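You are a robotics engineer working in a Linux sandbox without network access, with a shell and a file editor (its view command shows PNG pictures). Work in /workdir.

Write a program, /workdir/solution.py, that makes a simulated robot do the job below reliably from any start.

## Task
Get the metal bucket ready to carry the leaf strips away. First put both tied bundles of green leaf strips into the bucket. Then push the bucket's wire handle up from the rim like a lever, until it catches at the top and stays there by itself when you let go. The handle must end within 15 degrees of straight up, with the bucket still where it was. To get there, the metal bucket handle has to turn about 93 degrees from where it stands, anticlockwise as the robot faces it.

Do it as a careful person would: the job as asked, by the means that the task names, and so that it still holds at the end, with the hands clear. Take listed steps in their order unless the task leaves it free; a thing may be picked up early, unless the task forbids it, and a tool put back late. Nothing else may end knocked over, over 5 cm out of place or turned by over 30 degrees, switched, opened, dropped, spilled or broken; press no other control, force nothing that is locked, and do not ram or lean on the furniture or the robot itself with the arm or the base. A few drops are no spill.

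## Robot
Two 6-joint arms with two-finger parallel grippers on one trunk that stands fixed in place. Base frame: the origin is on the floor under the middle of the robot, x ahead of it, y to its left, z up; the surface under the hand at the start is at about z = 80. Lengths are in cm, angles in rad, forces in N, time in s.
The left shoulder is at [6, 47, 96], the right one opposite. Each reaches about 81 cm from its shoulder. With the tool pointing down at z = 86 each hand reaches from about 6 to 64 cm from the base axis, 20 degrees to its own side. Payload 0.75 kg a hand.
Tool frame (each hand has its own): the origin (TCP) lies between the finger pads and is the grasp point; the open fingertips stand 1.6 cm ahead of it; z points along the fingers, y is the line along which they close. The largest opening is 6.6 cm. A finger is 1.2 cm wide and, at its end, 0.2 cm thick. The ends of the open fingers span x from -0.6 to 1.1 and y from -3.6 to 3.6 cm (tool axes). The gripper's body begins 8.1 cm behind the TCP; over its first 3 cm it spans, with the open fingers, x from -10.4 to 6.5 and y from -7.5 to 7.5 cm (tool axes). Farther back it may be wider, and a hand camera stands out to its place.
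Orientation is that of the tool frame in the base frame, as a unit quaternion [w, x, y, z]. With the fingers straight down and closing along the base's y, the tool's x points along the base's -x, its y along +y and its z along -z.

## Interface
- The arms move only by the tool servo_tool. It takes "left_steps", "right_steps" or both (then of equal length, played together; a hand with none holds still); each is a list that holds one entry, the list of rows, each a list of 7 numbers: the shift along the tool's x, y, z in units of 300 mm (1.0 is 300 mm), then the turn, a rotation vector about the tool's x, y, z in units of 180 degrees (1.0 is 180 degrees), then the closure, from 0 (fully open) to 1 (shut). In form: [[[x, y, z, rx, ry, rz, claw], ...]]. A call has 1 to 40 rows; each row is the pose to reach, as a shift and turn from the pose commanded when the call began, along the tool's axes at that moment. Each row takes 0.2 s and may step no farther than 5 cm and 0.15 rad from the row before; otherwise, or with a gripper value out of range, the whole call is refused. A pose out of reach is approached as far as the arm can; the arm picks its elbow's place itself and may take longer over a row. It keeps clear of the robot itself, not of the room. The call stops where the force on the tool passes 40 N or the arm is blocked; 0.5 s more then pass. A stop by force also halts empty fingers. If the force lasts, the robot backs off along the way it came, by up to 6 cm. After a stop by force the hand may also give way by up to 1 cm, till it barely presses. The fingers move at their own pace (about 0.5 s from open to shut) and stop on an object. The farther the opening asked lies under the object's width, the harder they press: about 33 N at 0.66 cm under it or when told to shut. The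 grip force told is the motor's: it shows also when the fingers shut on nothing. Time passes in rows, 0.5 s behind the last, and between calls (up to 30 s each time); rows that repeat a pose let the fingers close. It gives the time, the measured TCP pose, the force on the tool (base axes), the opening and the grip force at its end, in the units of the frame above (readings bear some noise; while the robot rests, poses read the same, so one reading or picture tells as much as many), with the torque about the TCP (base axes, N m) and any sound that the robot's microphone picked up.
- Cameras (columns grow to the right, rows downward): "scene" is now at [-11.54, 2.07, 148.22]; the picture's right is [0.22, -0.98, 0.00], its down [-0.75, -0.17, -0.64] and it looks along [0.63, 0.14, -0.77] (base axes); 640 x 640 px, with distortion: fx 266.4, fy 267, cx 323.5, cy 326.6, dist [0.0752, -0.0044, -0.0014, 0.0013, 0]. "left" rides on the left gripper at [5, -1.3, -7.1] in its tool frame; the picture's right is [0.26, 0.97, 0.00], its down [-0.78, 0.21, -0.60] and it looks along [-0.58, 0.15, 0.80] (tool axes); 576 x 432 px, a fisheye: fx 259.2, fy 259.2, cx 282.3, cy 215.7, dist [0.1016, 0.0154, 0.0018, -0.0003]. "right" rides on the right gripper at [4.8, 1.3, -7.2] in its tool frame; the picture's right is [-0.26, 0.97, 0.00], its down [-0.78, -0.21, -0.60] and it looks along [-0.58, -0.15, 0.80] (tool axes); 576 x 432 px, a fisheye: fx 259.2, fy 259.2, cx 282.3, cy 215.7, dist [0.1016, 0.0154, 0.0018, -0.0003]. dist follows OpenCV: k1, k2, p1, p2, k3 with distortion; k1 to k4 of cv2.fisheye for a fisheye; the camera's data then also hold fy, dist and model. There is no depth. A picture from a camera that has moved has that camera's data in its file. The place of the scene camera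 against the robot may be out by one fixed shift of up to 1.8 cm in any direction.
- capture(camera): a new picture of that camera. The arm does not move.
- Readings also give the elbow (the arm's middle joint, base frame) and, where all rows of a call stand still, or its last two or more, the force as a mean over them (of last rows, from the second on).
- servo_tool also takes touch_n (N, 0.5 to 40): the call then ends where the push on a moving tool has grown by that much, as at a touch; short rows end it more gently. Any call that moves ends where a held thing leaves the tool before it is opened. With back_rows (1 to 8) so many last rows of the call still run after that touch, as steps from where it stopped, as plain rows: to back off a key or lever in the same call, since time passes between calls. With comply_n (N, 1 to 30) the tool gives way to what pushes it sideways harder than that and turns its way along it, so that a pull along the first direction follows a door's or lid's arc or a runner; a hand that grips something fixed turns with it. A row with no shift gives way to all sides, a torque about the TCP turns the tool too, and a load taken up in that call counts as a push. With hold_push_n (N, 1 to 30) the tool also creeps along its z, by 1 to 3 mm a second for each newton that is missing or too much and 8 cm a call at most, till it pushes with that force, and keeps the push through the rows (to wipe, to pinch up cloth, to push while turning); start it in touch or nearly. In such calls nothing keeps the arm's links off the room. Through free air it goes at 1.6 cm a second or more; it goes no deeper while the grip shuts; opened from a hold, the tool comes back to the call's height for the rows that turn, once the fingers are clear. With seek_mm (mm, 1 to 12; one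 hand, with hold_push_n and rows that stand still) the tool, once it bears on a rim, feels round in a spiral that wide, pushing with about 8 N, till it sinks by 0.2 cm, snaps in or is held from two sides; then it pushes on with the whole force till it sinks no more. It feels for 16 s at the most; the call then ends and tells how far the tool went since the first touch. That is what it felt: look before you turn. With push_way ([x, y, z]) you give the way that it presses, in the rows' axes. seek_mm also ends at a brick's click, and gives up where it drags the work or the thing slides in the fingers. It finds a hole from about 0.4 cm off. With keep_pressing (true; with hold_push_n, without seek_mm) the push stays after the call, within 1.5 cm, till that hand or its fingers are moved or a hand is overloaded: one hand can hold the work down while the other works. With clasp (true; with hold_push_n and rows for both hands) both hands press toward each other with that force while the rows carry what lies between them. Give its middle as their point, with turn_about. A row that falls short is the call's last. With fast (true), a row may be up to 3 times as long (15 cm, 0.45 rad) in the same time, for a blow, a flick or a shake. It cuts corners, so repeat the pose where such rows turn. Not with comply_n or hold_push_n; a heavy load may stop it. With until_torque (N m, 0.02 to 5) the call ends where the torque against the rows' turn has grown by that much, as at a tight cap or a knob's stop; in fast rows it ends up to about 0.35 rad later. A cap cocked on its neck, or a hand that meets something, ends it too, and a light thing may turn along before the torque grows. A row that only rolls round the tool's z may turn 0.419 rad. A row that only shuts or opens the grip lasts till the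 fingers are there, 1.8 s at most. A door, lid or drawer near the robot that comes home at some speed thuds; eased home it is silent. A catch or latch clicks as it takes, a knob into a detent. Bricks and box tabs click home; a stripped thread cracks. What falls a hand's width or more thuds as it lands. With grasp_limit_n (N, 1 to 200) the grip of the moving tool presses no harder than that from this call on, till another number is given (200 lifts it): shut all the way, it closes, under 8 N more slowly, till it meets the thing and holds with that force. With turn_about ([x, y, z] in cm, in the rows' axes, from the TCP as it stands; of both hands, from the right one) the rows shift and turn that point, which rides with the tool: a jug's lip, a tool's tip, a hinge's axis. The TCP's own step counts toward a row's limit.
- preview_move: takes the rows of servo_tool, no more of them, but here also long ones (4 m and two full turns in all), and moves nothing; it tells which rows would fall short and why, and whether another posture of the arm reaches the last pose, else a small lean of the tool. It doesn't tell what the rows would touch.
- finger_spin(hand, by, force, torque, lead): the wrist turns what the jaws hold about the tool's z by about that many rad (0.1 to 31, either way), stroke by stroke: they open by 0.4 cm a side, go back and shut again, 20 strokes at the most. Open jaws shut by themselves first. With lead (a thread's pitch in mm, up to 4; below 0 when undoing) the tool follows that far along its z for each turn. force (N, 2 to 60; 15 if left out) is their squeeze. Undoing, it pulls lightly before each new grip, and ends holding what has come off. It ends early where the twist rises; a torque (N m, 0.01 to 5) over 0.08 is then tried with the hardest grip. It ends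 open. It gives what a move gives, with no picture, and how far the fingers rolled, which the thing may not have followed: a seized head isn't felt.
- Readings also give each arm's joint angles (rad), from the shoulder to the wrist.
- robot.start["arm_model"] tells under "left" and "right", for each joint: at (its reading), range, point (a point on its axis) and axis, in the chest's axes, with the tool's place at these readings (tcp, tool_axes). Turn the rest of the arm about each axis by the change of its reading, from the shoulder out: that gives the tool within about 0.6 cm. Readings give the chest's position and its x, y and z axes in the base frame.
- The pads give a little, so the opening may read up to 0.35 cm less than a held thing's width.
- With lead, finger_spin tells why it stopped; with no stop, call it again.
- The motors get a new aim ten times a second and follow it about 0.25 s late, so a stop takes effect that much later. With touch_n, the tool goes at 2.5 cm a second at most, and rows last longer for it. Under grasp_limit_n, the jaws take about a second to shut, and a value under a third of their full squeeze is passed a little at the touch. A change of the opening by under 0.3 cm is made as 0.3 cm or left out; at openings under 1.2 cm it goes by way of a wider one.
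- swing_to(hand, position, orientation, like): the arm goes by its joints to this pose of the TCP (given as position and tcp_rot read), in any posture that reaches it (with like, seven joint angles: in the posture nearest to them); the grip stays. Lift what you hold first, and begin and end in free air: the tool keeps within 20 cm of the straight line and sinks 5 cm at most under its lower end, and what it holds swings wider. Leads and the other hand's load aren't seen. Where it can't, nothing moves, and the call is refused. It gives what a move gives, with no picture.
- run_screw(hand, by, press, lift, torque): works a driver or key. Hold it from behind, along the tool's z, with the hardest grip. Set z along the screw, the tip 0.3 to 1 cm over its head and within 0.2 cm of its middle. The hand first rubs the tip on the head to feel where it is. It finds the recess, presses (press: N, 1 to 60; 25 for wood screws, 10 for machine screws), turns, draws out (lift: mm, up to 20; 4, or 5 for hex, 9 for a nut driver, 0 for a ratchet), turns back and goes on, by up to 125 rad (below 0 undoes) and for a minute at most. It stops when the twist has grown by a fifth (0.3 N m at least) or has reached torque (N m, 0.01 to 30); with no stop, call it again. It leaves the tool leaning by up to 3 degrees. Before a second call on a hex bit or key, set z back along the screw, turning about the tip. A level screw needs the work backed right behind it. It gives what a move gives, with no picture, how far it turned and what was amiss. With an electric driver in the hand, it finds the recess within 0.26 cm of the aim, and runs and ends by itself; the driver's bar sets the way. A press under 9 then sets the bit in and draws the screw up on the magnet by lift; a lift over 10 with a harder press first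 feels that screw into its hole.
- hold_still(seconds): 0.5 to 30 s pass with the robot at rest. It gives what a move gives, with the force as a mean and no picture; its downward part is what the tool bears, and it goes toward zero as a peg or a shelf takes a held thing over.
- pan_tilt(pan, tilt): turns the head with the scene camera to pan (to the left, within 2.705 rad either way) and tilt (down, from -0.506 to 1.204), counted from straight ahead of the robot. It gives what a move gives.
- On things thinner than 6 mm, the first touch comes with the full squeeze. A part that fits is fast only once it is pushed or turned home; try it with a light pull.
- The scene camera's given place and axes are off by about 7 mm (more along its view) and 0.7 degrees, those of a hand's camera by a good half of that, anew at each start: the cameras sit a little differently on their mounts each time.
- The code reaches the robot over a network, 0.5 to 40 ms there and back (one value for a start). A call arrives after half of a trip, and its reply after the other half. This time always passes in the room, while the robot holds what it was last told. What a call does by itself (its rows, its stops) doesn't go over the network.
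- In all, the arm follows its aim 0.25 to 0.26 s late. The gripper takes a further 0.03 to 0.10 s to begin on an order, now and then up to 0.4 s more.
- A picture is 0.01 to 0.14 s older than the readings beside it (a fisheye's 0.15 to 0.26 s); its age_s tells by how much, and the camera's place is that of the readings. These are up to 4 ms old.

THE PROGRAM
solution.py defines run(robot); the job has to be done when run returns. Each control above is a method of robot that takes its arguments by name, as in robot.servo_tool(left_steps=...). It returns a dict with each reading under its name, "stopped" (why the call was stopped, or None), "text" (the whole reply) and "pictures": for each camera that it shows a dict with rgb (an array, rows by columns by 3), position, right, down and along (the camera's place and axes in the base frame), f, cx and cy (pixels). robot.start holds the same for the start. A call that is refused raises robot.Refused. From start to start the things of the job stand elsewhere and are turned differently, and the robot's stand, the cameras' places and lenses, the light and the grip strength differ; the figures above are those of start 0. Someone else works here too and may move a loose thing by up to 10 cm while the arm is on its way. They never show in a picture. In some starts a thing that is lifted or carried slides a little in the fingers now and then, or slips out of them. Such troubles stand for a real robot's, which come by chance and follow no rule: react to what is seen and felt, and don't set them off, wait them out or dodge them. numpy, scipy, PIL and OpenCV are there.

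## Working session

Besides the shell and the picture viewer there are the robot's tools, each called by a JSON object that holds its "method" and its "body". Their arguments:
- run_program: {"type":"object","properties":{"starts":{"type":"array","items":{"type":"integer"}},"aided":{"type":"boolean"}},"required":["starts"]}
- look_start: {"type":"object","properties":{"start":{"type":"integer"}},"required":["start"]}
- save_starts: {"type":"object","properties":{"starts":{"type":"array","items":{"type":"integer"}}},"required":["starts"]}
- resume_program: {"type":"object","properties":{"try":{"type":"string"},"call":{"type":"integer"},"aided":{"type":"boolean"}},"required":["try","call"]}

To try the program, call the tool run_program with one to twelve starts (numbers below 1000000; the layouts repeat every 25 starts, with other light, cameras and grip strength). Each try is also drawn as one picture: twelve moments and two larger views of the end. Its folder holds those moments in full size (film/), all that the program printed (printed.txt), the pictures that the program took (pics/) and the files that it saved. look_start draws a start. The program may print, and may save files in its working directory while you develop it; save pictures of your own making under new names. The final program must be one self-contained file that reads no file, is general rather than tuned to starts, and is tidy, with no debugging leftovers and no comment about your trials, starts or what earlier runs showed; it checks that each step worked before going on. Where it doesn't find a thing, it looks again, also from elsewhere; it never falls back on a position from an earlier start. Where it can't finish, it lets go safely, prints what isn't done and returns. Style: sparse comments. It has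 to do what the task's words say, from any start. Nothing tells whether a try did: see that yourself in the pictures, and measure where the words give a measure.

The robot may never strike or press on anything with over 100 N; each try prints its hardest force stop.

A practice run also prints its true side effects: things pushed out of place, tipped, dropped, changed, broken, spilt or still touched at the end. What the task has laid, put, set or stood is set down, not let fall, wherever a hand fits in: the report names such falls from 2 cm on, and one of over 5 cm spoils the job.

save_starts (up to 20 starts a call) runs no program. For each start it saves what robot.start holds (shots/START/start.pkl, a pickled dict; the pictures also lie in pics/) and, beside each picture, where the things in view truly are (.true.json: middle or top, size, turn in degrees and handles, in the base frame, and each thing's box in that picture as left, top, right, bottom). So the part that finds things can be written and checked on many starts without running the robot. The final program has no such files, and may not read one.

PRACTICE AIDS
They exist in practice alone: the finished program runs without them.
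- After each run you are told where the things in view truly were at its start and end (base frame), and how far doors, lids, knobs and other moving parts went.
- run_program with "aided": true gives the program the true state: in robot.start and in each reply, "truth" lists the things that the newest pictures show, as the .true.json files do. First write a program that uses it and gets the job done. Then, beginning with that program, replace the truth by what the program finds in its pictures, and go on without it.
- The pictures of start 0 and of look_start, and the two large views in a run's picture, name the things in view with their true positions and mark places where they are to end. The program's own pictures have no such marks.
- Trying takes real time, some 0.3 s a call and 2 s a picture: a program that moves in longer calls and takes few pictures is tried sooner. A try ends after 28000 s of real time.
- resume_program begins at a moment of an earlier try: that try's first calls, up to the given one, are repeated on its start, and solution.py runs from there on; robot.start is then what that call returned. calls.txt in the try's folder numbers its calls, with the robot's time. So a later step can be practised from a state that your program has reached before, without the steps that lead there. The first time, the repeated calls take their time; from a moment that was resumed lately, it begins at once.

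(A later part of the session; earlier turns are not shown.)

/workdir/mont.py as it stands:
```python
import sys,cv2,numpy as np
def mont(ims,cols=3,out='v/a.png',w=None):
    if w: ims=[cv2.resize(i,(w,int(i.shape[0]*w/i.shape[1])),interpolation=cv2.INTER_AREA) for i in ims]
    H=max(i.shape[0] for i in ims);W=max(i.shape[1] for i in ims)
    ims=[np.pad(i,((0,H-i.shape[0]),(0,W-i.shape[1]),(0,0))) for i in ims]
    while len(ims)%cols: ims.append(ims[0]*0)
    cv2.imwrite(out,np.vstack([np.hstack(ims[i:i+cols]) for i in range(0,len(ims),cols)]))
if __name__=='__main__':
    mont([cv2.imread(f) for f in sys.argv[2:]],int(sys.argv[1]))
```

```bash
cd /workdir && cat src/e_task.py
```

```text
# ---------------------------------------------------------------- the bundles

Plan = collections.namedtuple("Plan", "end hold lean shift", defaults=[None])


def load_of(hold):
    return placed(held_pose(hold), BUNDLE_SHAPE)


class Loader:
    """Puts the bundles into the bucket.

    The hand does not fit down to the bucket's floor, so it holds a bundle aslant by one end
    and sets the other end down.
    """

    def __init__(self, arm):
        self.arm, self.room = arm, arm.room
        self.laid = self.slipped_in = self.misses = 0
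        self.hold = None
        self.sighted = self.end_holds = self.hold_costs = self.gap_needed = None

    def outward(self, spot):
        return bearing(spot - self.arm.offset - SHOULDER[self.arm.side])

    def hover(self, spot, out, height, pitch, roll=0.0):
        """Go over a spot, as near to this pose as the arm can."""
        arm, azimuth = self.arm, self.outward(spot)
        back, rise, swing = grid(range(0, 14, 2), [-2, 0, 2, 4], np.arange(0, 35, 5) * DEG)
        p = spot + np.outer(out - back, heading(azimuth)) + np.outer(RIM_Z + height + rise, UP)
        q = arm.solve(p, tool_axes(azimuth, pitch + swing, roll))
        cost = crowding(arm.clearance(q) - 3) + 0.1 * (back + abs(rise)) + 2 * swing
        arm.travel(q[(cost + 1e3 * (joint_room(q) < 0.08)).argmin()])

    def sight_bucket(self):
        """Set the hand right against the bucket, and work out which holds fit into it."""
        for out, height in ((-7, 11), (-12, 12), (-3, 14)):
            self.hover(self.room.centre, out, height, 20 * DEG)
            if self.arm.align(lip_outline):
                break
        else:
            raise Trouble("the hand camera does not find the bucket's rim")
        holds = np.stack(grid([END_GRASP, END_GRASP + 0.3], GRASP_RISE, np.arange(20, 41, 5) * DEG), -1)
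        gaps = np.array([self.way_in(hold)[1] for hold in holds])
        costs = 3 / gaps.clip(0.1)
        costs += 1.5 * (holds[:, 0] - END_GRASP) - costs.min()
        self.end_holds, self.hold_costs = holds[costs < 1.5], costs[costs < 1.5]
        self.gap_needed = min(1.3, 0.6 * max(gaps))
        self.sighted = self.room.centre
        note("holds", gaps, costs)  # DEV

    def way_in(self, hold):
        """Postures that press the held bundle's foot lightly on the floor, and their least gap."""
        arm, azimuth, load = self.arm, self.outward(self.room.centre), load_of(hold)
        out, pitch = grid(np.r_[-10:-1, -1:6.1:0.5], np.r_[10:60:2.5, 60:80:5] * DEG)
        # Rolled one way and then the other, the hand sets the two feet apart.
        roll = 26 * DEG * (-1) ** self.laid
        axes = tool_axes(azimuth, pitch, roll)
        drop = (axes[:, 2] @ load.T).min(1)
        level = self.room.centre + np.outer(out, heading(azimuth)) - np.outer(drop, UP)
        within = norm((placed((level, axes), load) - self.room.centre)[..., :2]).max(1) < RIM_R
        changes = 0.02 * ((out[:, None] - out) ** 2 + ((pitch[:, None] - pitch) / (5 * DEG)) ** 2)
        total, layers = np.zeros(len(out)), []
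        for foot in np.r_[np.linspace(RIM_Z + 5, FLOOR_Z + 2, 15), FLOOR_Z - PRESS]:
            q = arm.solve(level + foot * UP, axes)
            gap, usable = np.zeros(len(q)), (joint_room(q) > 0) & (within | (foot > RIM_Z + 2))
            gap[usable] = self.room.bucket_gap(arm.whole(q[usable], load, RELEASE_OPENING))
            options = total[:, None] + changes
            total = options.min(0) + crowding(gap) + 0.5 * (0.25 - joint_room(q)).clip(0)
            layers.append((q, gap, options.argmin(0)))
        on_end = abs(axes[:, 2] @ held_pose(hold)[1][:, 0]) > np.cos(18 * DEG)
        total += on_end - 0.06 * drop
        state, path, gaps = total.argmin(), [], []
        for q, gap, previous in layers[::-1]:
            path.append(q[state])
            gaps.append(gap[state])
            state = previous[state]
        self.info = (out[total.argmin()], pitch[total.argmin()] / DEG)  # DEV
        return np.array(path[::-1]), min(gaps)

    def grasp_costs(self, bundles, holds, leans, opening=FULL_OPEN):
        p, axes = grasp_pose(bundles, holds, leans)
        q = np.array([self.arm.solve(p + rise * UP, axes) for rise in (0, HOVER / 2, HOVER)])
        room = joint_room(q).min(0)
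        gap, usable = np.zeros(len(p)), room > 0.02
        if usable.any():
            body = self.arm.body(q[:, usable])
            fingers = self.room.gap(placed(self.arm.pose_at(q[:, usable]), finger_shape(opening)))
            gap[usable] = np.min([self.room.gap(body), 1.4 * fingers,
                                  body[..., 2].min(-1) - BENCH_Z + 0.5], (0, 1))
        return 2 * crowding(gap) + 12 * (1.3 - gap).clip(0) + 2 * (0.15 - room).clip(0) + 20 * leans ** 2

    def grasps(self, bundle):
        """Plans to grip a bundle, and their costs. Holds that do not fit the bucket need a regrip."""
        others = np.stack(grid(np.linspace(-1, 1, 5) * END_GRASP, GRASP_RISE,
                               np.arange(-30, 31, 15) * DEG), -1)
        holds = np.vstack([self.end_holds, others])
        extra = np.r_[self.hold_costs, 2.5 + 0.1 * abs(others[:, 0] - 1) + abs(others[:, 2] - 15 * DEG)]
        ends, which, leans = grid([0, np.pi], range(len(holds)), LEANS)
        costs = self.grasp_costs(bundle + np.outer(ends, UP), holds[which], leans) + extra[which]
        return list(map(Plan, ends, holds[which], leans)), costs

    def plans(self, bundle):
        """The grasps and, for a bundle that is hemmed in, the drags that free it."""
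        plans, costs = self.grasps(bundle)
        hemmed_in = costs.min() > 4
        ends, tilts, leans = grid([0, np.pi], np.arange(-15, 31, 15) * DEG, LEANS)
        holds = np.stack(np.broadcast_arrays(0, BUNDLE[2] / 2 + TIP - 0.3, tilts), -1)
        for shift in DRAG * heading(np.arange(0, 360, 45) * DEG):
            after, cost = bundle + shift, np.full(len(holds), np.inf)
            if hemmed_in and after[0] > self.room.centre[0] - 5:
                cost = (sum(self.grasp_costs(b + np.outer(ends, UP), holds, leans, 0.0) for b in (bundle, after))
                        + 2 + abs(tilts - 10 * DEG) + self.grasps(after)[1].min()
                        + crowding(self.room.gap(placed(lying_pose(after), BUNDLE_SHAPE))))
            plans += [Plan(*way, shift) for way in zip(ends, holds, leans)]
            costs = np.r_[costs, cost]
        return plans, costs

    def measure(self, view, bundle, spread):
        """The bundle's place from close by, or None if it does not lie about there."""
        tcp = self.arm.pose()[0]

        def pose_of(x):
            middle, axes = lying_pose(x[..., :3])
            hand_error = tcp + x[..., 5:6] * UP, from_vec(x[..., 3:6] * [1, 1, 0])
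            return joined(hand_error, (middle - tcp, axes * (LEAFY + x[..., None, 6:] * [0, 1, 0])))

        x, share = view.fit(bundle_outline, pose_of, np.r_[bundle, 0, 0, 0, 0],
                            [spread, spread, 5 * DEG, DEG, DEG, 0.3, 0.06], 20, 5)
        note("measure", x[:2], x[2:5] / DEG, x[5:], share, view=view)  # DEV
        return x[:3] if share > 0.63 else None

    def pick(self, bundle):
        """Take a bundle up, planning anew where things lie otherwise when seen from close by."""
        arm, room = self.arm, self.room
        room.bundles = others = [b for b in room.bundles if b is not bundle]
        for attempt in range(8):
            plans, costs = self.plans(bundle)
            choice = costs.argmin()
            end, hold, lean, shift = plans[choice]
            note("grasp", costs[choice], bundle[:2], (bundle[2] + end) / DEG, hold[0], hold[2] / DEG, lean / DEG, 0 if shift is None else shift)  # DEV
            if costs[choice] > 50:
                raise Trouble("a bundle lies where the hand cannot take it")
            p, axes = grasp_pose(bundle + end * UP, hold, lean)
            arm.claw, room.bundles = 0.0, others + [bundle]
            arm.travel(arm.solve(p + HOVER * UP, axes))
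            view, room.bundles = arm.look(), others
            room.trays = refine_trays(view, room.trays)
            seen = self.measure(view, bundle, 1.2)
            LOG[-1]["trays"] = room.trays  # DEV
            if seen is None:
                bundle = self.find_again(bundle)
                continue
            moved, bundle = (abs(seen - bundle) > [2, 2, 10 * DEG]).any(), seen
            costs = self.plans(bundle)[1]
            if moved or costs[choice] > min(costs.min() + 3 * (1 + attempt), 50):
                continue
            if shift is not None:
                self.drag(bundle + end * UP, hold, lean, shift)
            elif self.close_on(bundle + end * UP, hold, lean):
                return
            bundle = self.find_again(bundle)
        raise Trouble("a bundle could not be gripped")

    def find_again(self, bundle):
        near = norm(CELLS - bundle[:2]) < 14
        for other in self.room.bundles:
            near &= norm(CELLS - other[:2]) > 3.5
        found = self.room.bundles_in(self.arm.look(), near)
        if not found:
            raise Trouble("a bundle was not where it had been")
        return found[0]

    def drag(self, bundle, hold, lean, shift):
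        """Press the shut fingertips lightly on a bundle and draw it aside."""
        arm = self.arm
        p, axes = grasp_pose(bundle, hold, lean)
        arm.grip(1.0)
        try:
            arm.slide(p + UP, axes, pace=1.5, within=0.4)
            for low in p - np.outer(np.linspace(0.4, 2.0, 5), UP):
                arm.follow(arm.solve(low, axes), learn=False)
                if arm.pose()[0][2] > low[2] + 0.6:
                    arm.follow(arm.solve(low + shift, axes), pace=0.7, learn=False, start=arm.solve(low, axes))
                    break
            note("shove", view=arm.look())  # DEV
        finally:
            arm.slide(arm.pose()[0] + HOVER * UP, axes, pace=1.5)
        arm.grip(0.0)

    def close_on(self, bundle, hold, lean):
        """Go down, grip if the bundle is still between the fingers, and come up again."""
        arm = self.arm
        p, axes = grasp_pose(bundle, hold, lean)
        try:
            for rise, slack in ((3.5, 1.5), (0.0, 1.0)):
                arm.slide(p + rise * UP, axes, pace=1.5, within=0.4 + 0.05 * rise)
                seen = self.measure(arm.look(), bundle, 0.6)
                if seen is None or norm(grasp_pose(seen, hold, lean)[0] - p) > slack:
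                    return False
                bundle = seen
                p, axes = grasp_pose(bundle, hold, lean)
            middle, frame = lying_pose(bundle)
            self.hold = np.r_[((arm.pose()[0] - middle) @ frame)[::2], hold[2]]
            arm.grip(1.0)
            if not arm.holds():
                arm.grip(0.0)
        finally:
            arm.slide(arm.pose()[0] * [1, 1, 0] + (p[2] + HOVER) * UP, axes, pace=1.5)
        return arm.holds()

    def check_hold(self):
        """See how the bundle sits in the fingers now."""
        arm = self.arm
        tcp = arm.pose()[0]
        over_bucket = norm((tcp - self.room.centre)[:2]) < RIM_R
        if not arm.holds():
            self.slipped_in += over_bucket
            raise Trouble("a bundle slipped out of the fingers")
        view = arm.look()
        before = self.hold  # DEV
        self.hold = find_hold(view, arm.pose(), self.hold, self.laid and over_bucket and tcp[2] < RIM_Z + 8)
        note("hold", before / [1, 1, DEG], self.hold / [1, 1, DEG], self.arm.opening(), view=view)  # DEV
        LOG[-1]["hold"] = (self.arm.pose(), before)  # DEV

    def set_down(self):
        """Lay the held bundle on a free part of the bench, where it can be taken by its end."""
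        arm, load = self.arm, load_of(self.hold)
        along, _, tilt = self.hold
        if tilt > np.pi / 2:
            along, tilt = -along, tilt - np.pi
        flat = np.array([along, GRASP_RISE, np.clip(tilt, -35 * DEG, 35 * DEG)])
        x, y, yaw = grid([-4, -1, 2], range(24, 57, 4), np.arange(0, 360, 20) * DEG)
        spots = self.room.centre + np.c_[x, y, yaw]
        retake = [self.grasp_costs(spots + end * UP, self.end_holds[self.hold_costs.argmin()], 0.0)
                  for end in (0, np.pi)]
        cost = (self.grasp_costs(spots, flat, 0.0) + 2 * np.min(retake, 0)
                + crowding(self.room.gap(placed(lying_pose(spots), BUNDLE_SHAPE)) - 2)
                + 0.3 * norm(arm.solve(*grasp_pose(spots, flat)) - arm.posture()))
        p, axes = grasp_pose(spots[cost.argmin()], flat)
        note("set down", cost.min(), spots[cost.argmin()] / [1, 1, DEG])  # DEV
        touch = p + (BENCH_Z - placed((p, axes), load)[:, 2].min()) * UP
        arm.travel(arm.solve(touch + HOVER * UP, axes), load)
        try:
            arm.slide(touch + 1.5 * UP, axes, pace=1.5)
            self.lay(arm.solve(p + UP, axes), arm.solve(p, axes), FULL_OPEN)
        finally:
            arm.slide(touch + HOVER * UP, axes)

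    def lay(self, near, deep, opening):
        """Open on the way down from one posture to the other, as the bundle bears on the ground."""
        arm = self.arm
        arm.follow(near, pace=1.0, learn=False)
        near_z, deep_z = arm.pose_at(np.array([near, deep]))[0][:, 2]
        note("touch", arm.pose()[0] - arm.pose_at(near)[0], view=arm.look())  # DEV
        if arm.pose()[0][2] - near_z > 0.9:
            deep = near + (deep - near) * min(1, 1.3 / (near_z - deep_z))
        arm.follow(deep, pace=0.5, learn=False, last_claw=1 - opening / FULL_OPEN, start=near)

    def carry(self, path, legs, pace):
        """Follow a path, watching that the bundle as it is held still clears the bucket."""
        for leg in np.array_split(np.arange(len(path)), legs):
            ahead = placed(self.arm.pose_at(path[leg[0]:]), load_of(self.hold))
            if self.room.bucket_gap(ahead).min() < 0.5:
                raise Trouble("a bundle shifted in the fingers")
            self.arm.follow(path[leg], pace)
            self.check_hold()

    def deliver(self):
        """Bring the held bundle into the bucket; leave off where the way has to be planned anew."""
        arm, room = self.arm, self.room
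        self.check_hold()
        path, gap = self.way_in(self.hold)
        note("way in", gap, self.info)  # DEV
        if gap < self.gap_needed:
            self.gap_needed *= 0.85
            self.set_down()
            return
        planned, centre = load_of(self.hold), room.centre
        legs = 1 + int(norm(arm.pose_at(path[0])[0] - arm.pose()[0]) / 20)
        self.carry(arm.route(path[0], planned), legs, 2.4)
        room.look()
        if norm(load_of(self.hold) - planned).max() > 3 or norm(room.centre - centre) > 0.5:
            return
        try:
            self.carry(path[1:-1], 3, 1.6)
            hand = arm.pose_at(path[-2:])
            high, low = placed(hand, load_of(self.hold))[..., 2].min(1) - FLOOR_Z
            if low + PRESS > 0.5 + gap:
                raise Trouble("a bundle shifted in the fingers")
            # The flatter the bundle hangs, the less sure is the height of its foot.
            depth = PRESS + 1.7 * norm((hand[1][1] @ held_pose(self.hold)[1])[:2, 0])
            near, deep = (path[-2] + (path[-1] - path[-2]) * (high - z) / (high - low) for z in (0.4, -depth))
            self.lay(near, deep, RELEASE_OPENING)
        finally:
            self.laid += arm.claw < 1
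            above = np.flatnonzero(arm.pose_at(path)[0][:, 2] > arm.pose()[0][2])
            # The stretched arm sags as it rises, so its shoulder is held a little higher.
            arm.follow(path[max(above, default=0)::-1] - [0, 1.2 * DEG, 0, 0, 0, 0], pace=2.0)

    def count_inside(self):
        """Look down into the bucket. Bundles laid one on the other show as one."""
        self.arm.claw = 0.0
        self.hover(self.room.centre, 1, 8, 30 * DEG, -160 * DEG)
        view = self.arm.look()
        green, _, _, shown = from_above(view, FLOOR_Z + BUNDLE[2])
        spots = CELLS[(green * shown > 0.45) & (norm(CELLS - self.room.centre[:2]) < FOOT_R + 2)]
        note("inside", len(spots) * CELL ** 2, cv2.minAreaRect(spots.astype(np.float32))[1] if len(spots) else 0, shown[norm(CELLS - self.room.centre[:2]) < FOOT_R].mean(), view=view)  # DEV
        if len(spots) * CELL ** 2 < BUNDLE[1] * BUNDLE[2]:
            return 0
        width = min(cv2.minAreaRect(spots.astype(np.float32))[1])
        return max(self.laid, 1 + (width > 2 * BUNDLE[1]))

    def search(self):
        """Look over the bench with the hand's camera."""
        arm, room = self.arm, self.room
        for x, y in ((10, 18), (-6, 24), (-6, 45)):
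            self.hover(room.centre + [x, y, 0], 0, 8, 0.0)
            room.bundles = room.bundles_in(arm.look())
            if room.bundles:
                return True
        return False

    def step(self):
        """Take the job one bundle further; tell whether both are in the bucket."""
        arm, room = self.arm, self.room
        if not arm.holds():
            arm.park()
            room.survey()
            note("bundles", *[b / [1, 1, DEG] for b in room.bundles])  # DEV
            if self.sighted is None or norm(room.centre - self.sighted) > 1.5:
                self.sight_bucket()
            if self.laid >= 2 or not room.bundles:
                self.laid = self.count_inside()
                if self.laid >= 2:
                    return True
            if not room.bundles and not self.search():
                if self.laid and self.slipped_in:
                    return True
                raise Trouble("a bundle cannot be found")
            farthest_first = sorted(room.bundles, key=lambda b: -norm(b[:2] - room.centre[:2]))
            self.misses += 1
            self.pick(farthest_first[(self.misses - 1) % len(farthest_first)])
            self.misses = 0
        self.deliver()
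        return False

    def let_go(self):
        if self.arm.holds():
            self.set_down()
        self.arm.park()
        return True


# ---------------------------------------------------------------- the handle

def push_handle(arm, bite, goal):
    """Bring the shut fingertips under the handle's crown and push it round to the goal angle."""
    room, start, side = arm.room, abs(arm.room.handle), np.sign(arm.room.handle)
    short_of_crown = 10 * DEG
    out = heading(-side * (np.pi / 2 + short_of_crown))

    def tip_at(r, z, pitch=68 * DEG):
        axes = tool_axes(bearing(-out), pitch, np.pi)
        return room.centre + r * out + z * UP - axes @ [FINGER_TOP, 0, TIP], axes

    def under(angle, depth):
        axes = tool_axes(bearing(-out), np.interp(angle / DEG, [0, 50], [55, 72]) * DEG, np.pi)
        wire = room.centre + HINGE_Z * UP + turn(0, side * angle) @ handle_arc(-short_of_crown)
        return wire - axes @ [FINGER_TOP + WIRE + FINGER_SLOPE * depth, 0, TIP - depth], axes

    def outline(eye):
        return np.vstack([lip_outline(eye), wire_outline(eye, room.handle)])

    arm.claw = 1.0
    for r, z in ((RIM_R + 6, RIM_Z + 3), (RIM_R + 8, RIM_Z + 6)):
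        arm.travel(arm.solve(*tip_at(r, z, 80 * DEG)))
        if arm.align(outline):
            break
    else:
        raise Trouble("the hand camera does not find the bucket's rim")
    try:
        if start > 80 * DEG:
            # The wire stands out from the rim by less than a centimetre.
            r, low = RIM_R + 0.15 - bite, HINGE_Z - 3.5
            arm.slide(*tip_at(HANDLE_R + 2.5, low))
            for z in (low, HINGE_Z - 1.5, RIM_Z - 1.8, RIM_Z + 0.5):
                arm.slide(*tip_at(r, z), pace=0.8, within=[1.0, 0.12, 0.4])
            arm.slide(*tip_at(r - 0.5, RIM_Z + 1.6), pace=0.6, within=[1.0, 0.3, 0.3])
            note("tip", view=arm.look())  # DEV
            start, depth = 70 * DEG, 0.8
        else:
            start, depth = start + 10 * DEG, 2.0
            p, axes = under(start, depth)
            arm.travel(arm.solve(p - 5 * axes[:, 2], axes))
            arm.slide(p, axes, pace=1.0)
        # Fingers that slide on under the wire while it is still low would drag the bucket along.
        angles, depths = np.linspace(start, goal, 11), depth + (2.0 - depth) * np.linspace(0, 1, 11) ** 1.5
        poses = list(map(under, angles, depths))
        arm.follow([arm.solve(*pose) for pose in poses[:4]], pace=0.8)  # DEV
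        arm.follow([arm.solve(*pose) for pose in poses[4:7]], pace=0.8)  # DEV
        poses = poses[7:]  # DEV
        arm.follow([arm.solve(*pose) for pose in poses[:-1]], pace=0.8)
        arm.slide(*poses[-1], pace=0.4, within=[1.0, 0.3, 0.3])
        note("top", view=arm.look())  # DEV
    finally:
        p, axes = arm.pose()
        arm.slide(p + 2 * out - 2 * axes[:, 2], axes, pace=1.0)
        arm.slide(p + 4 * out - 8 * axes[:, 2], axes)
    room.handle = 0.0


class Lifter:
    """Pushes the handle up, and again if it does not stay."""

    def __init__(self, room, arms):
        self.room, self.arms, self.pushes = room, arms, 0

    def angle(self):
        for arm in self.arms.values():
            arm.park()
        for head in (None, (0.2, 0.7), (-0.2, 0.7)):
            view = self.room.look(head)
            angle = find_handle(view, self.room.centre)
            note("handle", view.info)  # DEV
            if angle is not None:
                return angle
        raise Trouble("the handle is not in sight")

    def stands(self):
        return abs(self.angle()) < 14 * DEG

    def step(self):
        angle = self.room.handle = self.angle()
        if abs(angle) < 9 * DEG:
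            return True
        retries = min(self.pushes, 3)
        self.pushes += 1
        push_handle(self.arms["right" if angle > 0 else "left"], 0.25 * retries, (2 - 2 * retries) * DEG)
        return False


def persist(step, tries):
    for _ in range(tries):
        try:
            if step():
                return True
        except Trouble as trouble:
            print("Setback:", trouble)
    return False


def run(robot):
    room = Room(robot)
    arms = {side: Arm(robot, room, side) for side in SHOULDER}
    loader, lifter = Loader(arms["left"]), Lifter(room, arms)
    if not persist(loader.step, 18):
        persist(loader.let_go, 3)
        print("Not done: the bundles are not both in the bucket, and the handle has not been raised.")
    elif persist(lifter.step, 6) or persist(lifter.stands, 2):
        print("Done: both bundles are in the bucket and its handle stands upright.")
    else:
        print("Not done: both bundles are in the bucket, but its handle does not stand upright.")
```

```bash
cd /workdir && cat src/b_vision.py src/c_find.py src/z_dev.py; cat tr.py ed.py dz.py; ls runs
```

```text
# ---------------------------------------------------------------- pictures

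GREEN, GREY, LIGHT = np.eye(3)


def sample(image, pixels):
    flat = pixels.reshape(-1, 2).astype(np.float32)
    padded = np.pad(flat, ((0, -len(flat) % 256), (0, 0))).reshape(-1, 256, 2)
    values = cv2.remap(image, padded, None, cv2.INTER_LINEAR).reshape((-1,) + image.shape[2:])
    return values[:len(flat)].reshape(pixels.shape[:-1] + image.shape[2:])


def breed(tries, scores, rng, count):
    """The best tries, best first, and new ones scattered as these are."""
    elite = tries[np.argsort(-scores)[:count // 8]]
    a, b, c = elite[rng.integers(len(elite), size=(3, count))]
    return np.vstack([elite, a + 0.7 * (b - c)])


class View:
    """A picture with its camera, and maps of how green, grey and light it is beside the bench."""

    def __init__(self, picture, wood=None):
        self.lens = picture
        self.eye = np.array(picture["position"], float)
        self.axes = Rotation.from_matrix(
            np.array([picture[k] for k in ("right", "down", "along")]).T).as_matrix()
        rgb = cv2.GaussianBlur(np.asarray(picture["rgb"], np.float32), (0, 0), 0.8)
        r, g, b = np.moveaxis(np.log(rgb + 10), -1, 0)
        self.shown = (rgb.max(-1) > 6).astype(np.float32)
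        self.wood = self.bench_tint(g - r, b - g) if wood is None else wood
        u, v = g - r - self.wood[0], b - g - self.wood[1]
        self.maps = np.dstack([np.clip(np.minimum(2.4 * u - 1.7 * v, 4.5 * u), 0, 1),
                               np.clip(2.0 * u + 2.7 * v, 0, 1),
                               np.log(rgb.mean(-1) + 40)]).astype(np.float32)

    def bench_tint(self, u, v):
        pixels = self.project(np.stack(grid(range(32, 50), range(-60, 61), BENCH_Z), -1))
        pixels = pixels[sample(self.shown, pixels) > 0.5]
        u, v = sample(u, pixels), sample(v, pixels)
        brown = u < np.percentile(u, 15) + 0.06
        return np.median(u[brown]), np.median(v[brown])

    def project(self, points):
        x, y, z = np.moveaxis((points - self.eye) @ self.axes, -1, 0)
        lens = self.lens
        k = lens.get("dist", np.zeros(5))
        if lens.get("model") == "fisheye":
            r = np.hypot(x, y) + 1e-9
            t = np.arctan2(r, z)
            scale = t * np.polyval([k[3], k[2], k[1], k[0], 1], t * t) / r
            x, y = x * scale, y * scale
        else:
            z = np.maximum(z, 0.4 * np.hypot(x, y))
            x, y = x / z, y / z
            r = x * x + y * y
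            scale = np.polyval([k[4], k[1], k[0], 1], r)
            x, y = (x * scale + 2 * k[2] * x * y + k[3] * (r + 2 * x * x),
                    y * scale + 2 * k[3] * x * y + k[2] * (r + 2 * y * y))
        return np.stack([lens["f"] * x + lens["cx"], lens.get("fy", lens["f"]) * y + lens["cy"]], -1)

    def cover(self, points, margin=2):
        """Leave out what a convex body with these points hides."""
        hull = cv2.convexHull(np.rint(self.project(points)).astype(np.int32))
        cv2.fillConvexPoly(self.shown, hull, 0)
        cv2.polylines(self.shown, [hull], True, 0, 2 * margin)

    def outline_at(self, outline_from, pose):
        """A model's outline as seen from here: points, outward normals in the picture, mixes."""
        points, tangents, outward, mixes = np.moveaxis(
            outline_from((self.eye - pose[0]) @ pose[1]), 1, 0)
        pixels, ahead, beside = (self.project(placed(pose, points + 0.02 * step))
                                 for step in (0, tangents, outward))
        normals = unit(ahead - pixels)[:, ::-1] * [-1, 1]
        return points, normals * np.sign(dot(normals, beside - pixels))[:, None], mixes

    def contrast(self, pixels, normals, mixes, width):
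        falls = []
        for step in (width * normals, 0.4 * width * normals):
            inner, outer = pixels - step, pixels + step
            fall = dot(sample(self.maps, inner) - sample(self.maps, outer), mixes).clip(-0.8, 0.8)
            falls.append(fall * sample(self.shown, inner) * sample(self.shown, outer))
        return np.mean(falls, (0, -1))

    def fit(self, outline_from, pose_of, mean, spread, widest, finest=3):
        """Find a model's parameters near mean, by its outline's contrast from coarse to fine.

        Returns them with the share of the visible outline that lies on an edge.
        """
        mean, spread = np.broadcast_arrays(np.asarray(mean, float), np.asarray(spread, float))
        rng = np.random.default_rng(0)
        best, tries = mean, mean + 1.3 * spread * rng.normal(size=(2000, len(mean)))
        for width in np.geomspace(widest, finest, 8):
            points, normals, mixes = self.outline_at(outline_from, pose_of(best))
            scores = self.contrast(self.project(placed(pose_of(tries), points)), normals, mixes, width)
            tries = breed(tries, scores - 0.003 * norm((tries - mean) / spread) ** 2, rng, 500)
            best = tries[0]
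        for reach in (finest + 2, finest, finest):
            best, share = self.snap(outline_from, pose_of, best, mean, spread, reach)
        return best, share

    def snap(self, outline_from, pose_of, x, mean, spread, reach):
        points, normals, mixes = self.outline_at(outline_from, pose_of(x))
        pixels = self.project(placed(pose_of(x), points))
        offsets = np.arange(-reach - 2, reach + 2.1, 0.5)
        probes = pixels[:, None] + offsets[:, None] * normals[:, None]
        values = dot(sample(self.maps, probes), mixes[:, None])
        shown = sample(self.shown, probes).min(1) > 0.99
        fall = sum(values[:, k:k - 8] - np.roll(values, k, 1)[:, 8:] for k in range(3)) / 3
        offsets = offsets[4:-4]
        nearest = offsets[(fall * (1 - 0.4 * (offsets / reach) ** 2)).argmax(1)]
        found = shown & (fall.max(1) > 0.15) & (abs(nearest) < reach)
        if found.sum() < 10:
            return x, 0.0
        targets = (pixels + nearest[:, None] * normals)[found]
        points, normals = points[found], normals[found]

        def misses(y):
            return dot(self.project(placed(pose_of(y), points)) - targets, normals)

        def residuals(y):
            miss = misses(y)
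            return np.r_[miss / np.sqrt(1 + abs(miss) / (0.2 * reach)) / 3, (y - mean) / spread]

        x = least_squares(residuals, x, x_scale=spread, max_nfev=15).x
        self.debug = (points, normals, targets, pose_of(x))  # DEV
        return x, (abs(misses(x)) < 0.6 * reach).sum() / shown.sum()


# An outline holds, for each of its points: the point, the tangent, the outward direction
# and the mix of maps that falls in that direction.

def edge(points, tangents, outward, mix):
    return np.stack(np.broadcast_arrays(points, tangents, outward, mix), 1)


def straight(a, b, count, outward, mix):
    return edge(a + (b - a) * np.linspace(0.1, 0.9, count)[:, None], unit(b - a), outward, mix)


def finger_outline(opening):
    corners = np.array([[1.42, 1.5, -3], [0.79, 0.27, 0], [0.79, 0, 0], [-0.15, 0, 0], [-1.26, 0.3, -3]])
    sides = [(0, 15, [1, 0, 0]), (2, 8, [0, 0, 1]), (3, 15, [-1, 0, 0])]
    fingers = [(corners + [0, opening / 2, TIP]) * [1, sign, 1] for sign in (1, -1)]
    return np.vstack([straight(c[i], c[i + 1], count, outward, GREY - LIGHT)
                      for c in fingers for i, count, outward in sides])


def bundle_outline(eye):
    half, parts = np.diag(BUNDLE / 2), []
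    for k, a, b in itertools.product(range(3), (1, -1), (1, -1)):
        faces = np.array([a * half[k - 1], b * half[k - 2]])
        if np.prod(dot(eye - faces, faces)) < 0:
            middle = faces.sum(0)
            parts.append(straight(middle - half[k], middle + half[k], int(BUNDLE[k] + 5),
                                  middle, GREEN))
    return np.vstack(parts)


def lip_outline(eye):
    """The near lip is bright against the inside, the far lip grey against the room."""
    radial = ring(1, 0)
    near = (radial @ eye > RIM_R)[:, None]
    return edge((RIM_R - LIP * near) * radial + RIM_Z * UP, np.cross(UP, radial), radial,
                np.where(near, -LIGHT, GREY))


def wire_outline(eye, angle):
    along, axes = np.linspace(-70, 70, 41) * DEG, turn(0, angle)
    points = placed((HINGE_Z * UP, axes), handle_arc(along))
    tangents = unit(handle_arc(along + np.pi / 2)) @ axes.T
    side = unit(np.cross(points - eye, tangents))
    return np.vstack([edge(points + WIRE * s, tangents, s, 0.5 * (GREY + LIGHT))
                      for s in (side, -side)])


# ---------------------------------------------------------------- finding things

CELL = 0.5
CELLS = np.stack(np.meshgrid(np.arange(10, 85, CELL), np.arange(-45, 95, CELL), indexing="ij"), -1)


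def from_above(view, z):
    """The view's green, grey and light maps and what it shows, on the level z."""
    pixels = view.project(np.dstack([CELLS, np.full(CELLS.shape[:2], z)]))
    return *np.moveaxis(sample(view.maps, pixels), -1, 0), sample(view.shown, pixels)


def find_bucket(view):
    """The bucket's x and y and how much higher than the bench it seems to stand, or None."""
    _, grey, _, shown = from_above(view, RIM_Z)
    x, y = np.mgrid[-36:37, -36:37] * CELL
    r = np.hypot(x, y)
    inner, outer = (r < RIM_R - 0.5) & (r > RIM_R - 5), (r > RIM_R + 0.5) & (r < RIM_R + 4) & (x > -6)
    score = cv2.filter2D(grey * shown, -1, inner / inner.sum() - outer / outer.sum())
    if score.max() < 0.3:
        return None
    guess = np.r_[CELLS.reshape(-1, 2)[score.argmax()], 0]
    place, share = view.fit(lip_outline, lambda x: (x, np.eye(3)), guess, [2.5, 2, 1], 8)
    view.info = (score.max(), share)  # DEV
    return place if share > 0.65 else None


def find_bundles(view, allowed):
    """x, y and heading of the bundles lying in the allowed cells, the clearest first."""
    green, grey, _, shown = from_above(view, BENCH_Z + 0.7 * BUNDLE[2])
    offsets = np.stack(np.mgrid[-24:25, -24:25] * CELL, -1)
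    yaws, scores = np.arange(-90, 90, 7.5) * DEG, []
    for yaw in yaws:
        out = (abs(offsets @ turn(2, yaw)[:2, :2]) - BUNDLE[:2] / 2).max(-1)
        inner, outer = (m / m.sum() for m in (out < -0.2, (out > 1.2) & (out < 3)))
        seen = [cv2.filter2D(shown, -1, m) for m in (inner, outer)]
        scores.append(cv2.filter2D(green * shown, -1, inner) / np.maximum(seen[0], 0.6)
                      - cv2.filter2D((green + grey).clip(0, 1) * shown, -1, outer) / np.maximum(seen[1], 0.3)
                      + 0.1 * (seen[0] - 1))
    score, which = np.max(scores, 0) * allowed, np.argmax(scores, 0)
    bundles = []
    view.info = []  # DEV
    while score.max() > 0.53:
        cell = np.unravel_index(score.argmax(), score.shape)
        view.info.append(score.max())  # DEV
        bundles.append(np.r_[CELLS[cell], yaws[which[cell]]])
        local = abs((CELLS - CELLS[cell]) @ turn(2, bundles[-1][2])[:2, :2])
        score[(local[..., 0] < 13) & (local[..., 1] < 3.4)] = 0
    return bundles


def find_hold(view, tool, before, green_behind):
    """The hold whose silhouette covers the green best; the bundle may have swung to any tilt."""
    def silhouettes(holds):
        for pixels in view.project(placed(joined(tool, held_pose(holds)), BUNDLE_SHAPE * LEAFY)):
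            hull = cv2.convexHull((pixels * 16 / 3).astype(np.int32))
            yield cv2.fillConvexPoly(np.zeros(gain.shape, np.uint8), hull, 1, shift=4) > 0

    gain = (((view.maps[..., 0] - 0.35) * 5).clip(-1, 1) * view.shown)[::3, ::3].copy()
    if green_behind:
        gain = np.minimum(gain, next(silhouettes(before[None])))
    rng, spread = np.random.default_rng(0), np.array([1.2, 0.5, 15 * DEG])
    tries = before + spread * rng.normal(size=(1200, 3))
    tries[300:, 2] += rng.uniform(-90 * DEG, 150 * DEG, 900)
    for _ in range(6):
        scores = [gain[mask].sum() for mask in silhouettes(tries)]
        tries = breed(tries, scores - 25 * np.log1p(((tries - before) / spread) ** 2).sum(1), rng, 240)
    return tries[0]


def distances(taken, bridge=12):
    """How far each cell lies outside the taken ones, once dents and holes in these are filled."""
    taken[-1] = True
    outside = CELL * ndimage.distance_transform_edt(~taken)
    inside = CELL * ndimage.distance_transform_edt(outside < bridge)
    return (np.maximum(outside, bridge) - inside).astype(np.float32)


def find_trays(view, centre):
    """A map of the distance to the trays, whose lips flare out from the feet that show."""
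    green, grey, _, shown = from_above(view, BENCH_Z)
    taken = ((grey - green) * shown > 0.5) & (CELLS[..., 0] > centre[0] - FOOT_R)
    return distances(ndimage.binary_opening(taken, iterations=2)) - TRAY_FLARE


def refine_trays(view, away):
    """The same map, corrected where a hand's camera sees the lips from close by."""
    green, grey, _, shown = from_above(view, TRAY_Z)
    seen = ndimage.binary_erosion(shown > 0.5) & (norm(CELLS - view.eye[:2]) < 14)
    cells_off, nearest = ndimage.distance_transform_edt(~seen, return_indices=True)
    lips = ndimage.binary_opening((grey - green)[tuple(nearest)] > 0.45, iterations=2) & (away < 3.5)
    return distances(np.where(cells_off * CELL < 3, lips, away <= 0) | (away < -3.5))


def find_handle(view, centre):
    """The handle's angle from upright, toward the right; its wire shows as a light, grey line."""
    def lines(angles, yaws, along):
        pose = centre + HINGE_Z * UP, turn(2, yaws) @ turn(0, angles)
        pixels, ahead = (view.project(placed(pose, handle_arc(along + d))) for d in (0, 0.01))
        side = 3 * unit(ahead - pixels)[..., ::-1] * [-1, 1]
        left, middle, right = (sample(view.maps, pixels + k * side) @ (0.5 * GREY + LIGHT)
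                               for k in (-1, 0, 1))
        return (middle - np.maximum(left, right)).clip(0, 0.3).mean(-1)

    angles, yaws = grid(np.arange(-65, 65.1, 0.5) * DEG, np.arange(-20, 20.1, 1) * DEG)
    raised = lines(angles, yaws, np.linspace(-70, 40, 45) * DEG)
    sides, rests = grid([1, -1], HANDLE_REST + np.arange(-3, 5, 0.5) * DEG)
    lying = lines(sides * rests, 0.0, np.linspace(-80, -10, 30) * DEG)
    view.info = [raised.max(), angles[raised.argmax()] / DEG, yaws[raised.argmax()] / DEG]  # DEV
    view.info += [lying[sides > 0].max(), lying[sides < 0].max()]  # DEV
    if lying.max() > max(0.05, 0.6 * raised.max()):
        return sides[lying.argmax()] * HANDLE_REST
    return angles[raised.argmax()] if raised.max() > 0.085 else None


import pickle
LOG, LINES = [], []
np.set_printoptions(precision=2, suppress=True, linewidth=200)
def fmt(a):
    return a if isinstance(a, str) else str(np.round(np.array(a, float), 2).tolist()).replace(' ', '')
def truth():
    T = next((o['truth'] for o in LOG[::-1] if 'truth' in o), [])
    return ' '.join('%s%s' % ({'bundle': 'b', 'bucket': 'K', 'handle': 'H'}[t['name'][-6:]], fmt(t['now'] if 'now' in t else t['centre'] + [t['yaw'], t['tilt'], t['foot_top_z'][0]])) for t in T if t['name'][-6:] in ('bundle', 'bucket', 'handle'))
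def note(*a, view=None):
    LINES.append('%d ' % (len(LOG) - 1) + ' '.join(map(fmt, a)) + ('  T: ' + truth() if view is not None else ''))
    if view is not None and LOG: LOG[-1]['view'] = (a[0] if a[0] not in SHOULDER else a[1], view.eye, view.axes, view.wood, getattr(view, 'debug', None), view.shown > .5)
def trace(arm, q):
    LINES.append('  . %d t%s %s goal %s err %s q %s lead %s F %s' % (len(LOG) - 1, arm.reading.get('time'), arm.side[0], fmt(arm.pose_at(q)[0].round(1)), fmt(arm.pose()[0] - arm.pose_at(q)[0]), fmt(((arm.posture() - q) / DEG).round(1)), fmt((arm.lead[:, 1] / DEG).round(1)), fmt(arm.reading[arm.side + '_force'])))
class Spy:
    def __init__(s, r): s.r = r; s.start = r.start; s.Refused = r.Refused; LOG.append(dict(r.start))
    def __getattr__(s, n):
        def f(**k):
            o = getattr(s.r, n)(**k); LOG.append(dict(o))
            if n == 'servo_tool':
                extra = [l for l in o['text'].split('\n') if l and not l.startswith(('left_', 'right_', 'chest', 'head', 'time')) and 'allow' not in l and 'stops so far' not in l]
                if extra: note('!!', *extra)
            return o
        return f
_run = run
def run(robot):
    global print
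    import builtins
    print = lambda *a: (builtins.print(*a), note('PRINT', *map(str, a)))
    try: _run(Spy(robot))
    finally:
        open('trace.txt', 'w').write('\n'.join(LINES) + '\n'); pickle.dump(LOG, open('log.pkl', 'wb'))
import sys,re,glob
for d in sorted(glob.glob('runs/'+sys.argv[1]+'*'),key=lambda s:int(s.split('start')[1])):
    print('==',d);seen=set()
    for l in open(d+'/trace.txt'):
        l=l.rstrip()
        if '  T: ' in l:
            a,b=l.split('  T: ');new=[t for t in b.split() if t not in seen];keep=re.search(sys.argv[2],a) if len(sys.argv)>2 else True
            if keep: seen|=set(new)
            l=a+' | '+' '.join(new).replace('.0,',',')
        else: keep=re.search(sys.argv[2],l) if len(sys.argv)>2 else not l.startswith('  .') and ' travel' not in l
        if keep: print(l[:210])
class F:
    def __init__(s,n): s.p='/workdir/src/'+n+'.py';s.s=open(s.p).read()
    def rep(s,a,b):
        assert s.s.count(a)==1,(s.s.count(a),a);s.s=s.s.replace(a,b);s.save()
    def between(s,a,b,new):
        i=s.s.index(a);j=s.s.index(b,i) if b else len(s.s);s.s=s.s[:i]+new+s.s[j:];s.save()
    def save(s): open(s.p,'w').write(s.s)
exec(open('solution.py').read()+open('dev.py').read())
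for d in sorted(glob.glob('runs/'+sys.argv[1]+'*')):
    L=pickle.load(open(d+'/log.pkl','rb'));s=d[5:];T=open(d+'/trace.txt').read().split('\n')
    for i,o in enumerate(L):
        if 'view' in o and o['view'][0]=='touch':
            p=np.array(L[i-1]['left_position']);t=min(named(o,'bundle'),key=lambda t:norm(t['centre']-p))
            nxt=next(k for k in L[i+2:] if 'truth' in k and named(k,'bucket'));K=np.array(named(nxt,'bucket')[0]['centre'])-named(L[0],'bucket')[0]['centre']
            s+=' | e%s i%d f%.1f sunk%.1f K%.1f Fz%.0f'%(eval([l for l in T if l.startswith('%d touch'%i)][0].split()[2])[2],t['tilt'],t['foot_top_z'][0],p[2]-L[i+1]['left_position'][2],norm(K),L[i+1]['left_force'][2])
    print(s)
003_start0
004_start0
004_start16
005_start0
005_start16
006_start14
006_start16
007_start0
008_start0
008_start1
008_start14
009_start14
009_start17
009_start3
010_start12
010_start14
010_start20
010_start4
010_start7
010_start9
011_start12
011_start14
011_start16
011_start2
011_start22
011_start3
012_start12
012_start14
012_start22
012_start3
013_start14
014_start12
014_start14
014_start22
014_start3
015_start1
015_start22
015_start3
015_start4
```

```bash
cd /workdir && python tr.py 015_start4 '.' | sed -n 1,200p | cut -c1-200 | grep -n -E '!!|PRINT|touch' ; python tr.py 015_start4 '.' | grep -A22 -m1 ' touch' | cut -c1-220
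```

```text
36:27 touch [0.07,0.04,-0.66] | b[44.9,-7,88.3,78,64,80.4]
38:29 !! stopped in row 7 (left hand): the force on the tool passed its limit at 40 N (the readings are from after the stop); the commanded pose is now the measured one
39:29 PRINT Setback: stopped in row 7 (left hand): the force on the tool passed its limit at 40 N (the readings are from after the stop); the commanded pose is now the measured one
41:30 !! stopped in row 3 (left hand): the force on the tool passed its limit at 40 N (the readings are from after the stop); the commanded pose is now the measured one
42:30 PRINT Setback: stopped in row 3 (left hand): the force on the tool passed its limit at 40 N (the readings are from after the stop); the commanded pose is now the measured one
44:31 !! stopped in row 3 (left hand): the force on the tool passed its limit at 40 N (the readings are from after the stop); the commanded pose is now the measured one
45:31 PRINT Setback: stopped in row 3 (left hand): the force on the tool passed its limit at 40 N (the readings are from after the stop); the commanded pose is now the measured one
76:57 touch [-0.29,-0.49,1.51] | b[41.4,-7.3,82.3,70,27,80.4] b[41.3,-9.7,90.6,-8,63,82.7]
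78:59 !! stopped in row 6 (left hand): the force on the tool passed its limit at 40 N (the readings are from after the stop); the commanded pose is now the measured one
79:59 PRINT Setback: stopped in row 6 (left hand): the force on the tool passed its limit at 40 N (the readings are from after the stop); the commanded pose is now the measured one
81:60 !! stopped in row 3 (left hand): the force on the tool passed its limit at 40 N (the readings are from after the stop); the commanded pose is now the measured one
82:60 PRINT Setback: stopped in row 3 (left hand): the force on the tool passed its limit at 40 N (the readings are from after the stop); the commanded pose is now the measured one
115:84 PRINT Done: both bundles are in the bucket and its handle stands upright.
27 touch [0.07,0.04,-0.66] | b[44.9,-7,88.3,78,64,80.4]
  . 28 t45.3 l goal [43.7,-5.9,90.6] err [0.0,-0.1,1.01] q [-0.1,-0.7,-0.5,0.2,0.5,-0.3] lead [-1.6,-0.1] F [7.4,-10.8,4.8]
29 !! stopped in row 7 (left hand): the force on the tool passed its limit at 40 N (the readings are from after the stop); the commanded pose is now the measured one
29 PRINT Setback: stopped in row 7 (left hand): the force on the tool passed its limit at 40 N (the readings are from after the stop); the commanded pose is now the measured one
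29 left travel 120.0 lack 0.0 gap 3.48
30 !! stopped in row 3 (left hand): the force on the tool passed its limit at 40 N (the readings are from after the stop); the commanded pose is now the measured one
30 PRINT Setback: stopped in row 3 (left hand): the force on the tool passed its limit at 40 N (the readings are from after the stop); the commanded pose is now the measured one
30 left travel 120.0 lack 0.0 gap 3.42
31 !! stopped in row 3 (left hand): the force on the tool passed its limit at 40 N (the readings are from after the stop); the commanded pose is now the measured one
31 PRINT Setback: stopped in row 3 (left hand): the force on the tool passed its limit at 40 N (the readings are from after the stop); the commanded pose is now the measured one
31 left travel 120.0 lack 0.0 gap 3.47
  . 32 t58.4 l goal [31.0,49.2,116.1] err [-0.03,-0.31,0.04] q [0.6,-1.0,0.8,-1.7,-1.4,1.1] lead [-1.6,-0.1] F [-4.4,-0.5,-4.7]
33 scene [43.45,-5.58,0.77] [0.83,0.94]
33 bundles [46.0,21.0,-7.5]
33 grasp 0.51 [46.0,21.0] 172.5 6.0 35.0 0.0 0.0
33 left travel 1.0 lack 0.0 gap 5.2
  . 34 t66.9 l goal [40.1,21.8,89.2] err [0.34,-0.55,0.21] q [-0.1,0.3,-0.6,0.9,-0.8,-1.7] lead [-1.6,0.7] F [-8.4,11.9,2.2]
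35 measure [45.33,20.29] [-10.79,-0.12,-0.27] [0.16,0.03] 1.0 | 
  . 36 t68.8 l goal [39.4,21.4,85.6] err [0.16,-0.2,0.08] q [-0.0,0.2,-0.4,0.3,-0.1,-1.4] lead [-1.6,0.4] F [2.4,-2.6,6.7]
37 measure [44.95,20.45] [169.27,-0.01,-0.02] [0.06,0.02] 0.96 | 
  . 38 t70.7 l goal [39.1,21.6,82.1] err [0.16,0.01,0.05] q [0.3,-0.1,0.0,0.5,-0.5,-0.6] lead [-1.6,0.3] F [2.6,-2.8,6.3]
39 measure [44.71,20.57] [169.1,-0.01,0.08] [0.06,0.02] 0.94 | 
  . 41 t74.6 l goal [39.2,21.6,89.1] err [-0.07,-0.11,-0.19] q [-0.2,0.4,-0.1,0.1,0.1,-0.9] lead [-1.6,0.3] F [1.5,0.1,-11.0]
```

```bash
cd /workdir && cat dev.py | head -40; cat > /tmp/q.py <<'E'
exec(open('solution.py').read()+open('dev.py').read())
L=pickle.load(open('runs/015_start4/log.pkl','rb'))
for i in list(range(18,33))+list(range(54,62)):
    o=L[i]
    if 'left_position' in o: print(i,o.get('time'),o['left_position'],o['left_force'],o['left_moment'],o['left_joint angles'],o['left_width'],o['stopped'] and 'STOP')
print(L[29]['text'])
E
python /tmp/q.py; cat runs/015_start4/calls.txt | sed -n 27,33p | cut -c1-300; ls runs/015_start4
```

```text
import pickle,json,sys,glob,time
from mont import mont
import numpy as np
np.set_printoptions(precision=2,suppress=True,linewidth=220,sign=' ',floatmode='fixed')
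def quat_R(q): return Rotation.from_quat([q[1],q[2],q[3],q[0]]).as_matrix()
def shot(n):
    d=pickle.load(open(f'shots/{n}/start.pkl','rb'));T={}
    for c in ('scene','left','right'):
        for t in json.load(open(f'shots/{n}/pics/000_{c}.true.json'))['things']: T[t['name'],tuple(t.get('centre',()))]=t
    d['truth']=list(T.values());return d
def named(o,n): return [t for t in o['truth'] if t['name'].endswith(n)]
def draw(v,k=2,pts=(),im=None):
    if im is None: im=cv2.resize(v.lens['rgb'][...,::-1],None,fx=k,fy=k,interpolation=cv2.INTER_CUBIC)
    if hasattr(v,'debug'):
        p,n,e,pose=v.debug
        for u in e: cv2.circle(im,tuple(((u+.5)*k).astype(int)),1,(0,255,0),-1)
        for u in v.project(placed(pose,p)): cv2.circle(im,tuple(((u+.5)*k).astype(int)),1,(0,0,255),-1)
    if len(pts):
        for u in v.project(np.array(pts)): cv2.circle(im,tuple(((u+.5)*k).astype(int)),1,(255,255,0),-1)
    return im
20 35.7 [42.48, -7.6, 113.8] [-17.8, 26.6, -14.0] [-0.29, -0.19, 0.03] [0.97, 0.543, 0.0, 0.785, 0.049, 0.888, -0.501] 3.17 None
22 38.3 [44.23, -10.14, 103.73] [-20.6, 30.4, -11.4] [-0.32, -0.24, 0.0] [0.97, 0.796, 0.0, 0.59, 0.04, 1.004, -0.492] 3.17 None
24 40.6 [44.55, -10.57, 95.65] [-13.0, 18.0, -2.1] [-0.05, -0.04, -0.04] [0.97, 0.935, 0.0, 0.541, 0.042, 1.037, -0.49] 3.17 None
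26 42.5 [43.96, -9.84, 93.12] [6.8, -9.1, -1.0] [-0.27, -0.19, -0.04] [0.97, 0.935, 0.0, 0.604, 0.042, 1.04, -0.489] 3.17 None
28 45.3 [42.66, -8.13, 91.24] [7.4, -10.8, 4.8] [0.01, 0.11, -0.01] [0.974, 0.89, 0.0, 0.724, 0.04, 1.051, -0.485] 5.38 None
29 47.2 [44.31, -10.8, 98.63] [-21.2, 31.0, -8.5] [-0.28, -0.34, 0.02] [0.974, 0.873, 0.0, 0.588, 0.047, 0.99, -0.492] 5.38 STOP
30 48.9 [44.22, -10.57, 99.35] [-19.2, 29.8, -7.4] [0.1, 0.15, 0.0] [0.969, 0.841, 0.0, 0.628, 0.065, 0.969, -0.463] 6.57 STOP
31 50.8 [44.12, -10.46, 100.94] [-20.8, 29.8, -8.8] [-0.36, -0.2, 0.06] [0.963, 0.808, 0.0, 0.653, 0.091, 0.951, -0.442] 6.57 STOP
32 58.4 [29.97, 46.72, 115.77] [-4.4, -0.5, -4.7] [-0.11, -0.38, -0.03] [-0.014, -0.356, 0.0, 1.604, 0.031, 1.876, -0.024] 6.57 None
54 95.1 [44.39, -10.6, 95.8] [-4.6, 8.8, 1.3] [0.04, 0.16, -0.05] [0.981, 0.916, 0.0, 0.576, 0.012, 1.011, 0.445] 3.17 None
56 96.8 [43.54, -10.32, 95.34] [11.6, -20.1, 6.9] [-0.12, 0.14, 0.09] [0.986, 0.883, 0.0, 0.651, 0.023, 0.99, 0.44] 3.15 None
58 98.6 [43.26, -9.42, 93.14] [12.7, -20.9, 3.1] [0.04, -0.09, 0.0] [0.984, 0.883, 0.0, 0.703, 0.01, 0.993, 0.431] 5.36 None
59 100.3 [44.24, -10.59, 99.23] [-13.2, 20.7, -3.8] [-0.29, -0.14, 0.0] [0.983, 0.833, 0.0, 0.651, 0.012, 0.948, 0.436] 5.36 STOP
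60 102.1 [44.12, -10.75, 100.4] [-8.6, 13.5, -0.7] [0.13, -0.06, 0.02] [0.988, 0.801, 0.0, 0.688, -0.003, 0.902, 0.375] 6.55 STOP
61 110.1 [29.66, 47.1, 115.64] [0.6, -1.7, 5.7] [-0.1, -0.44, -0.01] [-0.026, -0.358, 0.0, 1.609, 0.026, 1.885, -0.014] 6.55 None
time: 47.2
left_position: [44.31, -10.8, 98.63]
left_tcp_rot: [0.323, 0.626, 0.703, -0.103]
left_force: [-21.2, 31.0, -8.5]
left_moment: [-0.28, -0.34, 0.02]
left_width: 5.38
left_finger_force: 0.1
left_joint angles: [0.974, 0.873, 0.0, 0.588, 0.047, 0.99, -0.492]
left_elbow: [21.11, 24.81, 110.7]
right_position: [30.01, -46.97, 115.81]
right_tcp_rot: [-0.003, 0.001, 1.0, 0.001]
right_force: [0.5, 0.6, -1.1]
right_moment: [0.0, -0.34, 0.01]
right_width: 6.59
right_finger_force: 0.2
right_joint angles: [0.0, -0.339, 0.0, 1.587, 0.002, 1.901, 0.002]
right_elbow: [1.7, -46.99, 126.3]
left joints allow a turn about the tool's z of: [2.443, -3.491]
chest position: [0.0, 0.01, 96.01]
chest axes: [[1.0, 0.0, 0.0], [0.0, 1.0, 0.0], [0.0, 0.0, 1.0]]
head pan, tilt: [0.079, 0.922]
stops so far: 1, the hardest at 40 N
stopped in row 7 (left hand): the force on the tool passed its limit at 40 N (the readings are from after the stop); the commanded pose is now the measured one
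27 42.5 s capture
28 45.3 s servo_tool
29 47.2 s servo_tool
30 48.9 s servo_tool
31 50.8 s servo_tool
32 58.4 s servo_tool
33 58.4 s capture
calls.txt
film
film.png
log.pkl
pics
printed.txt
solution.py
trace.txt
```

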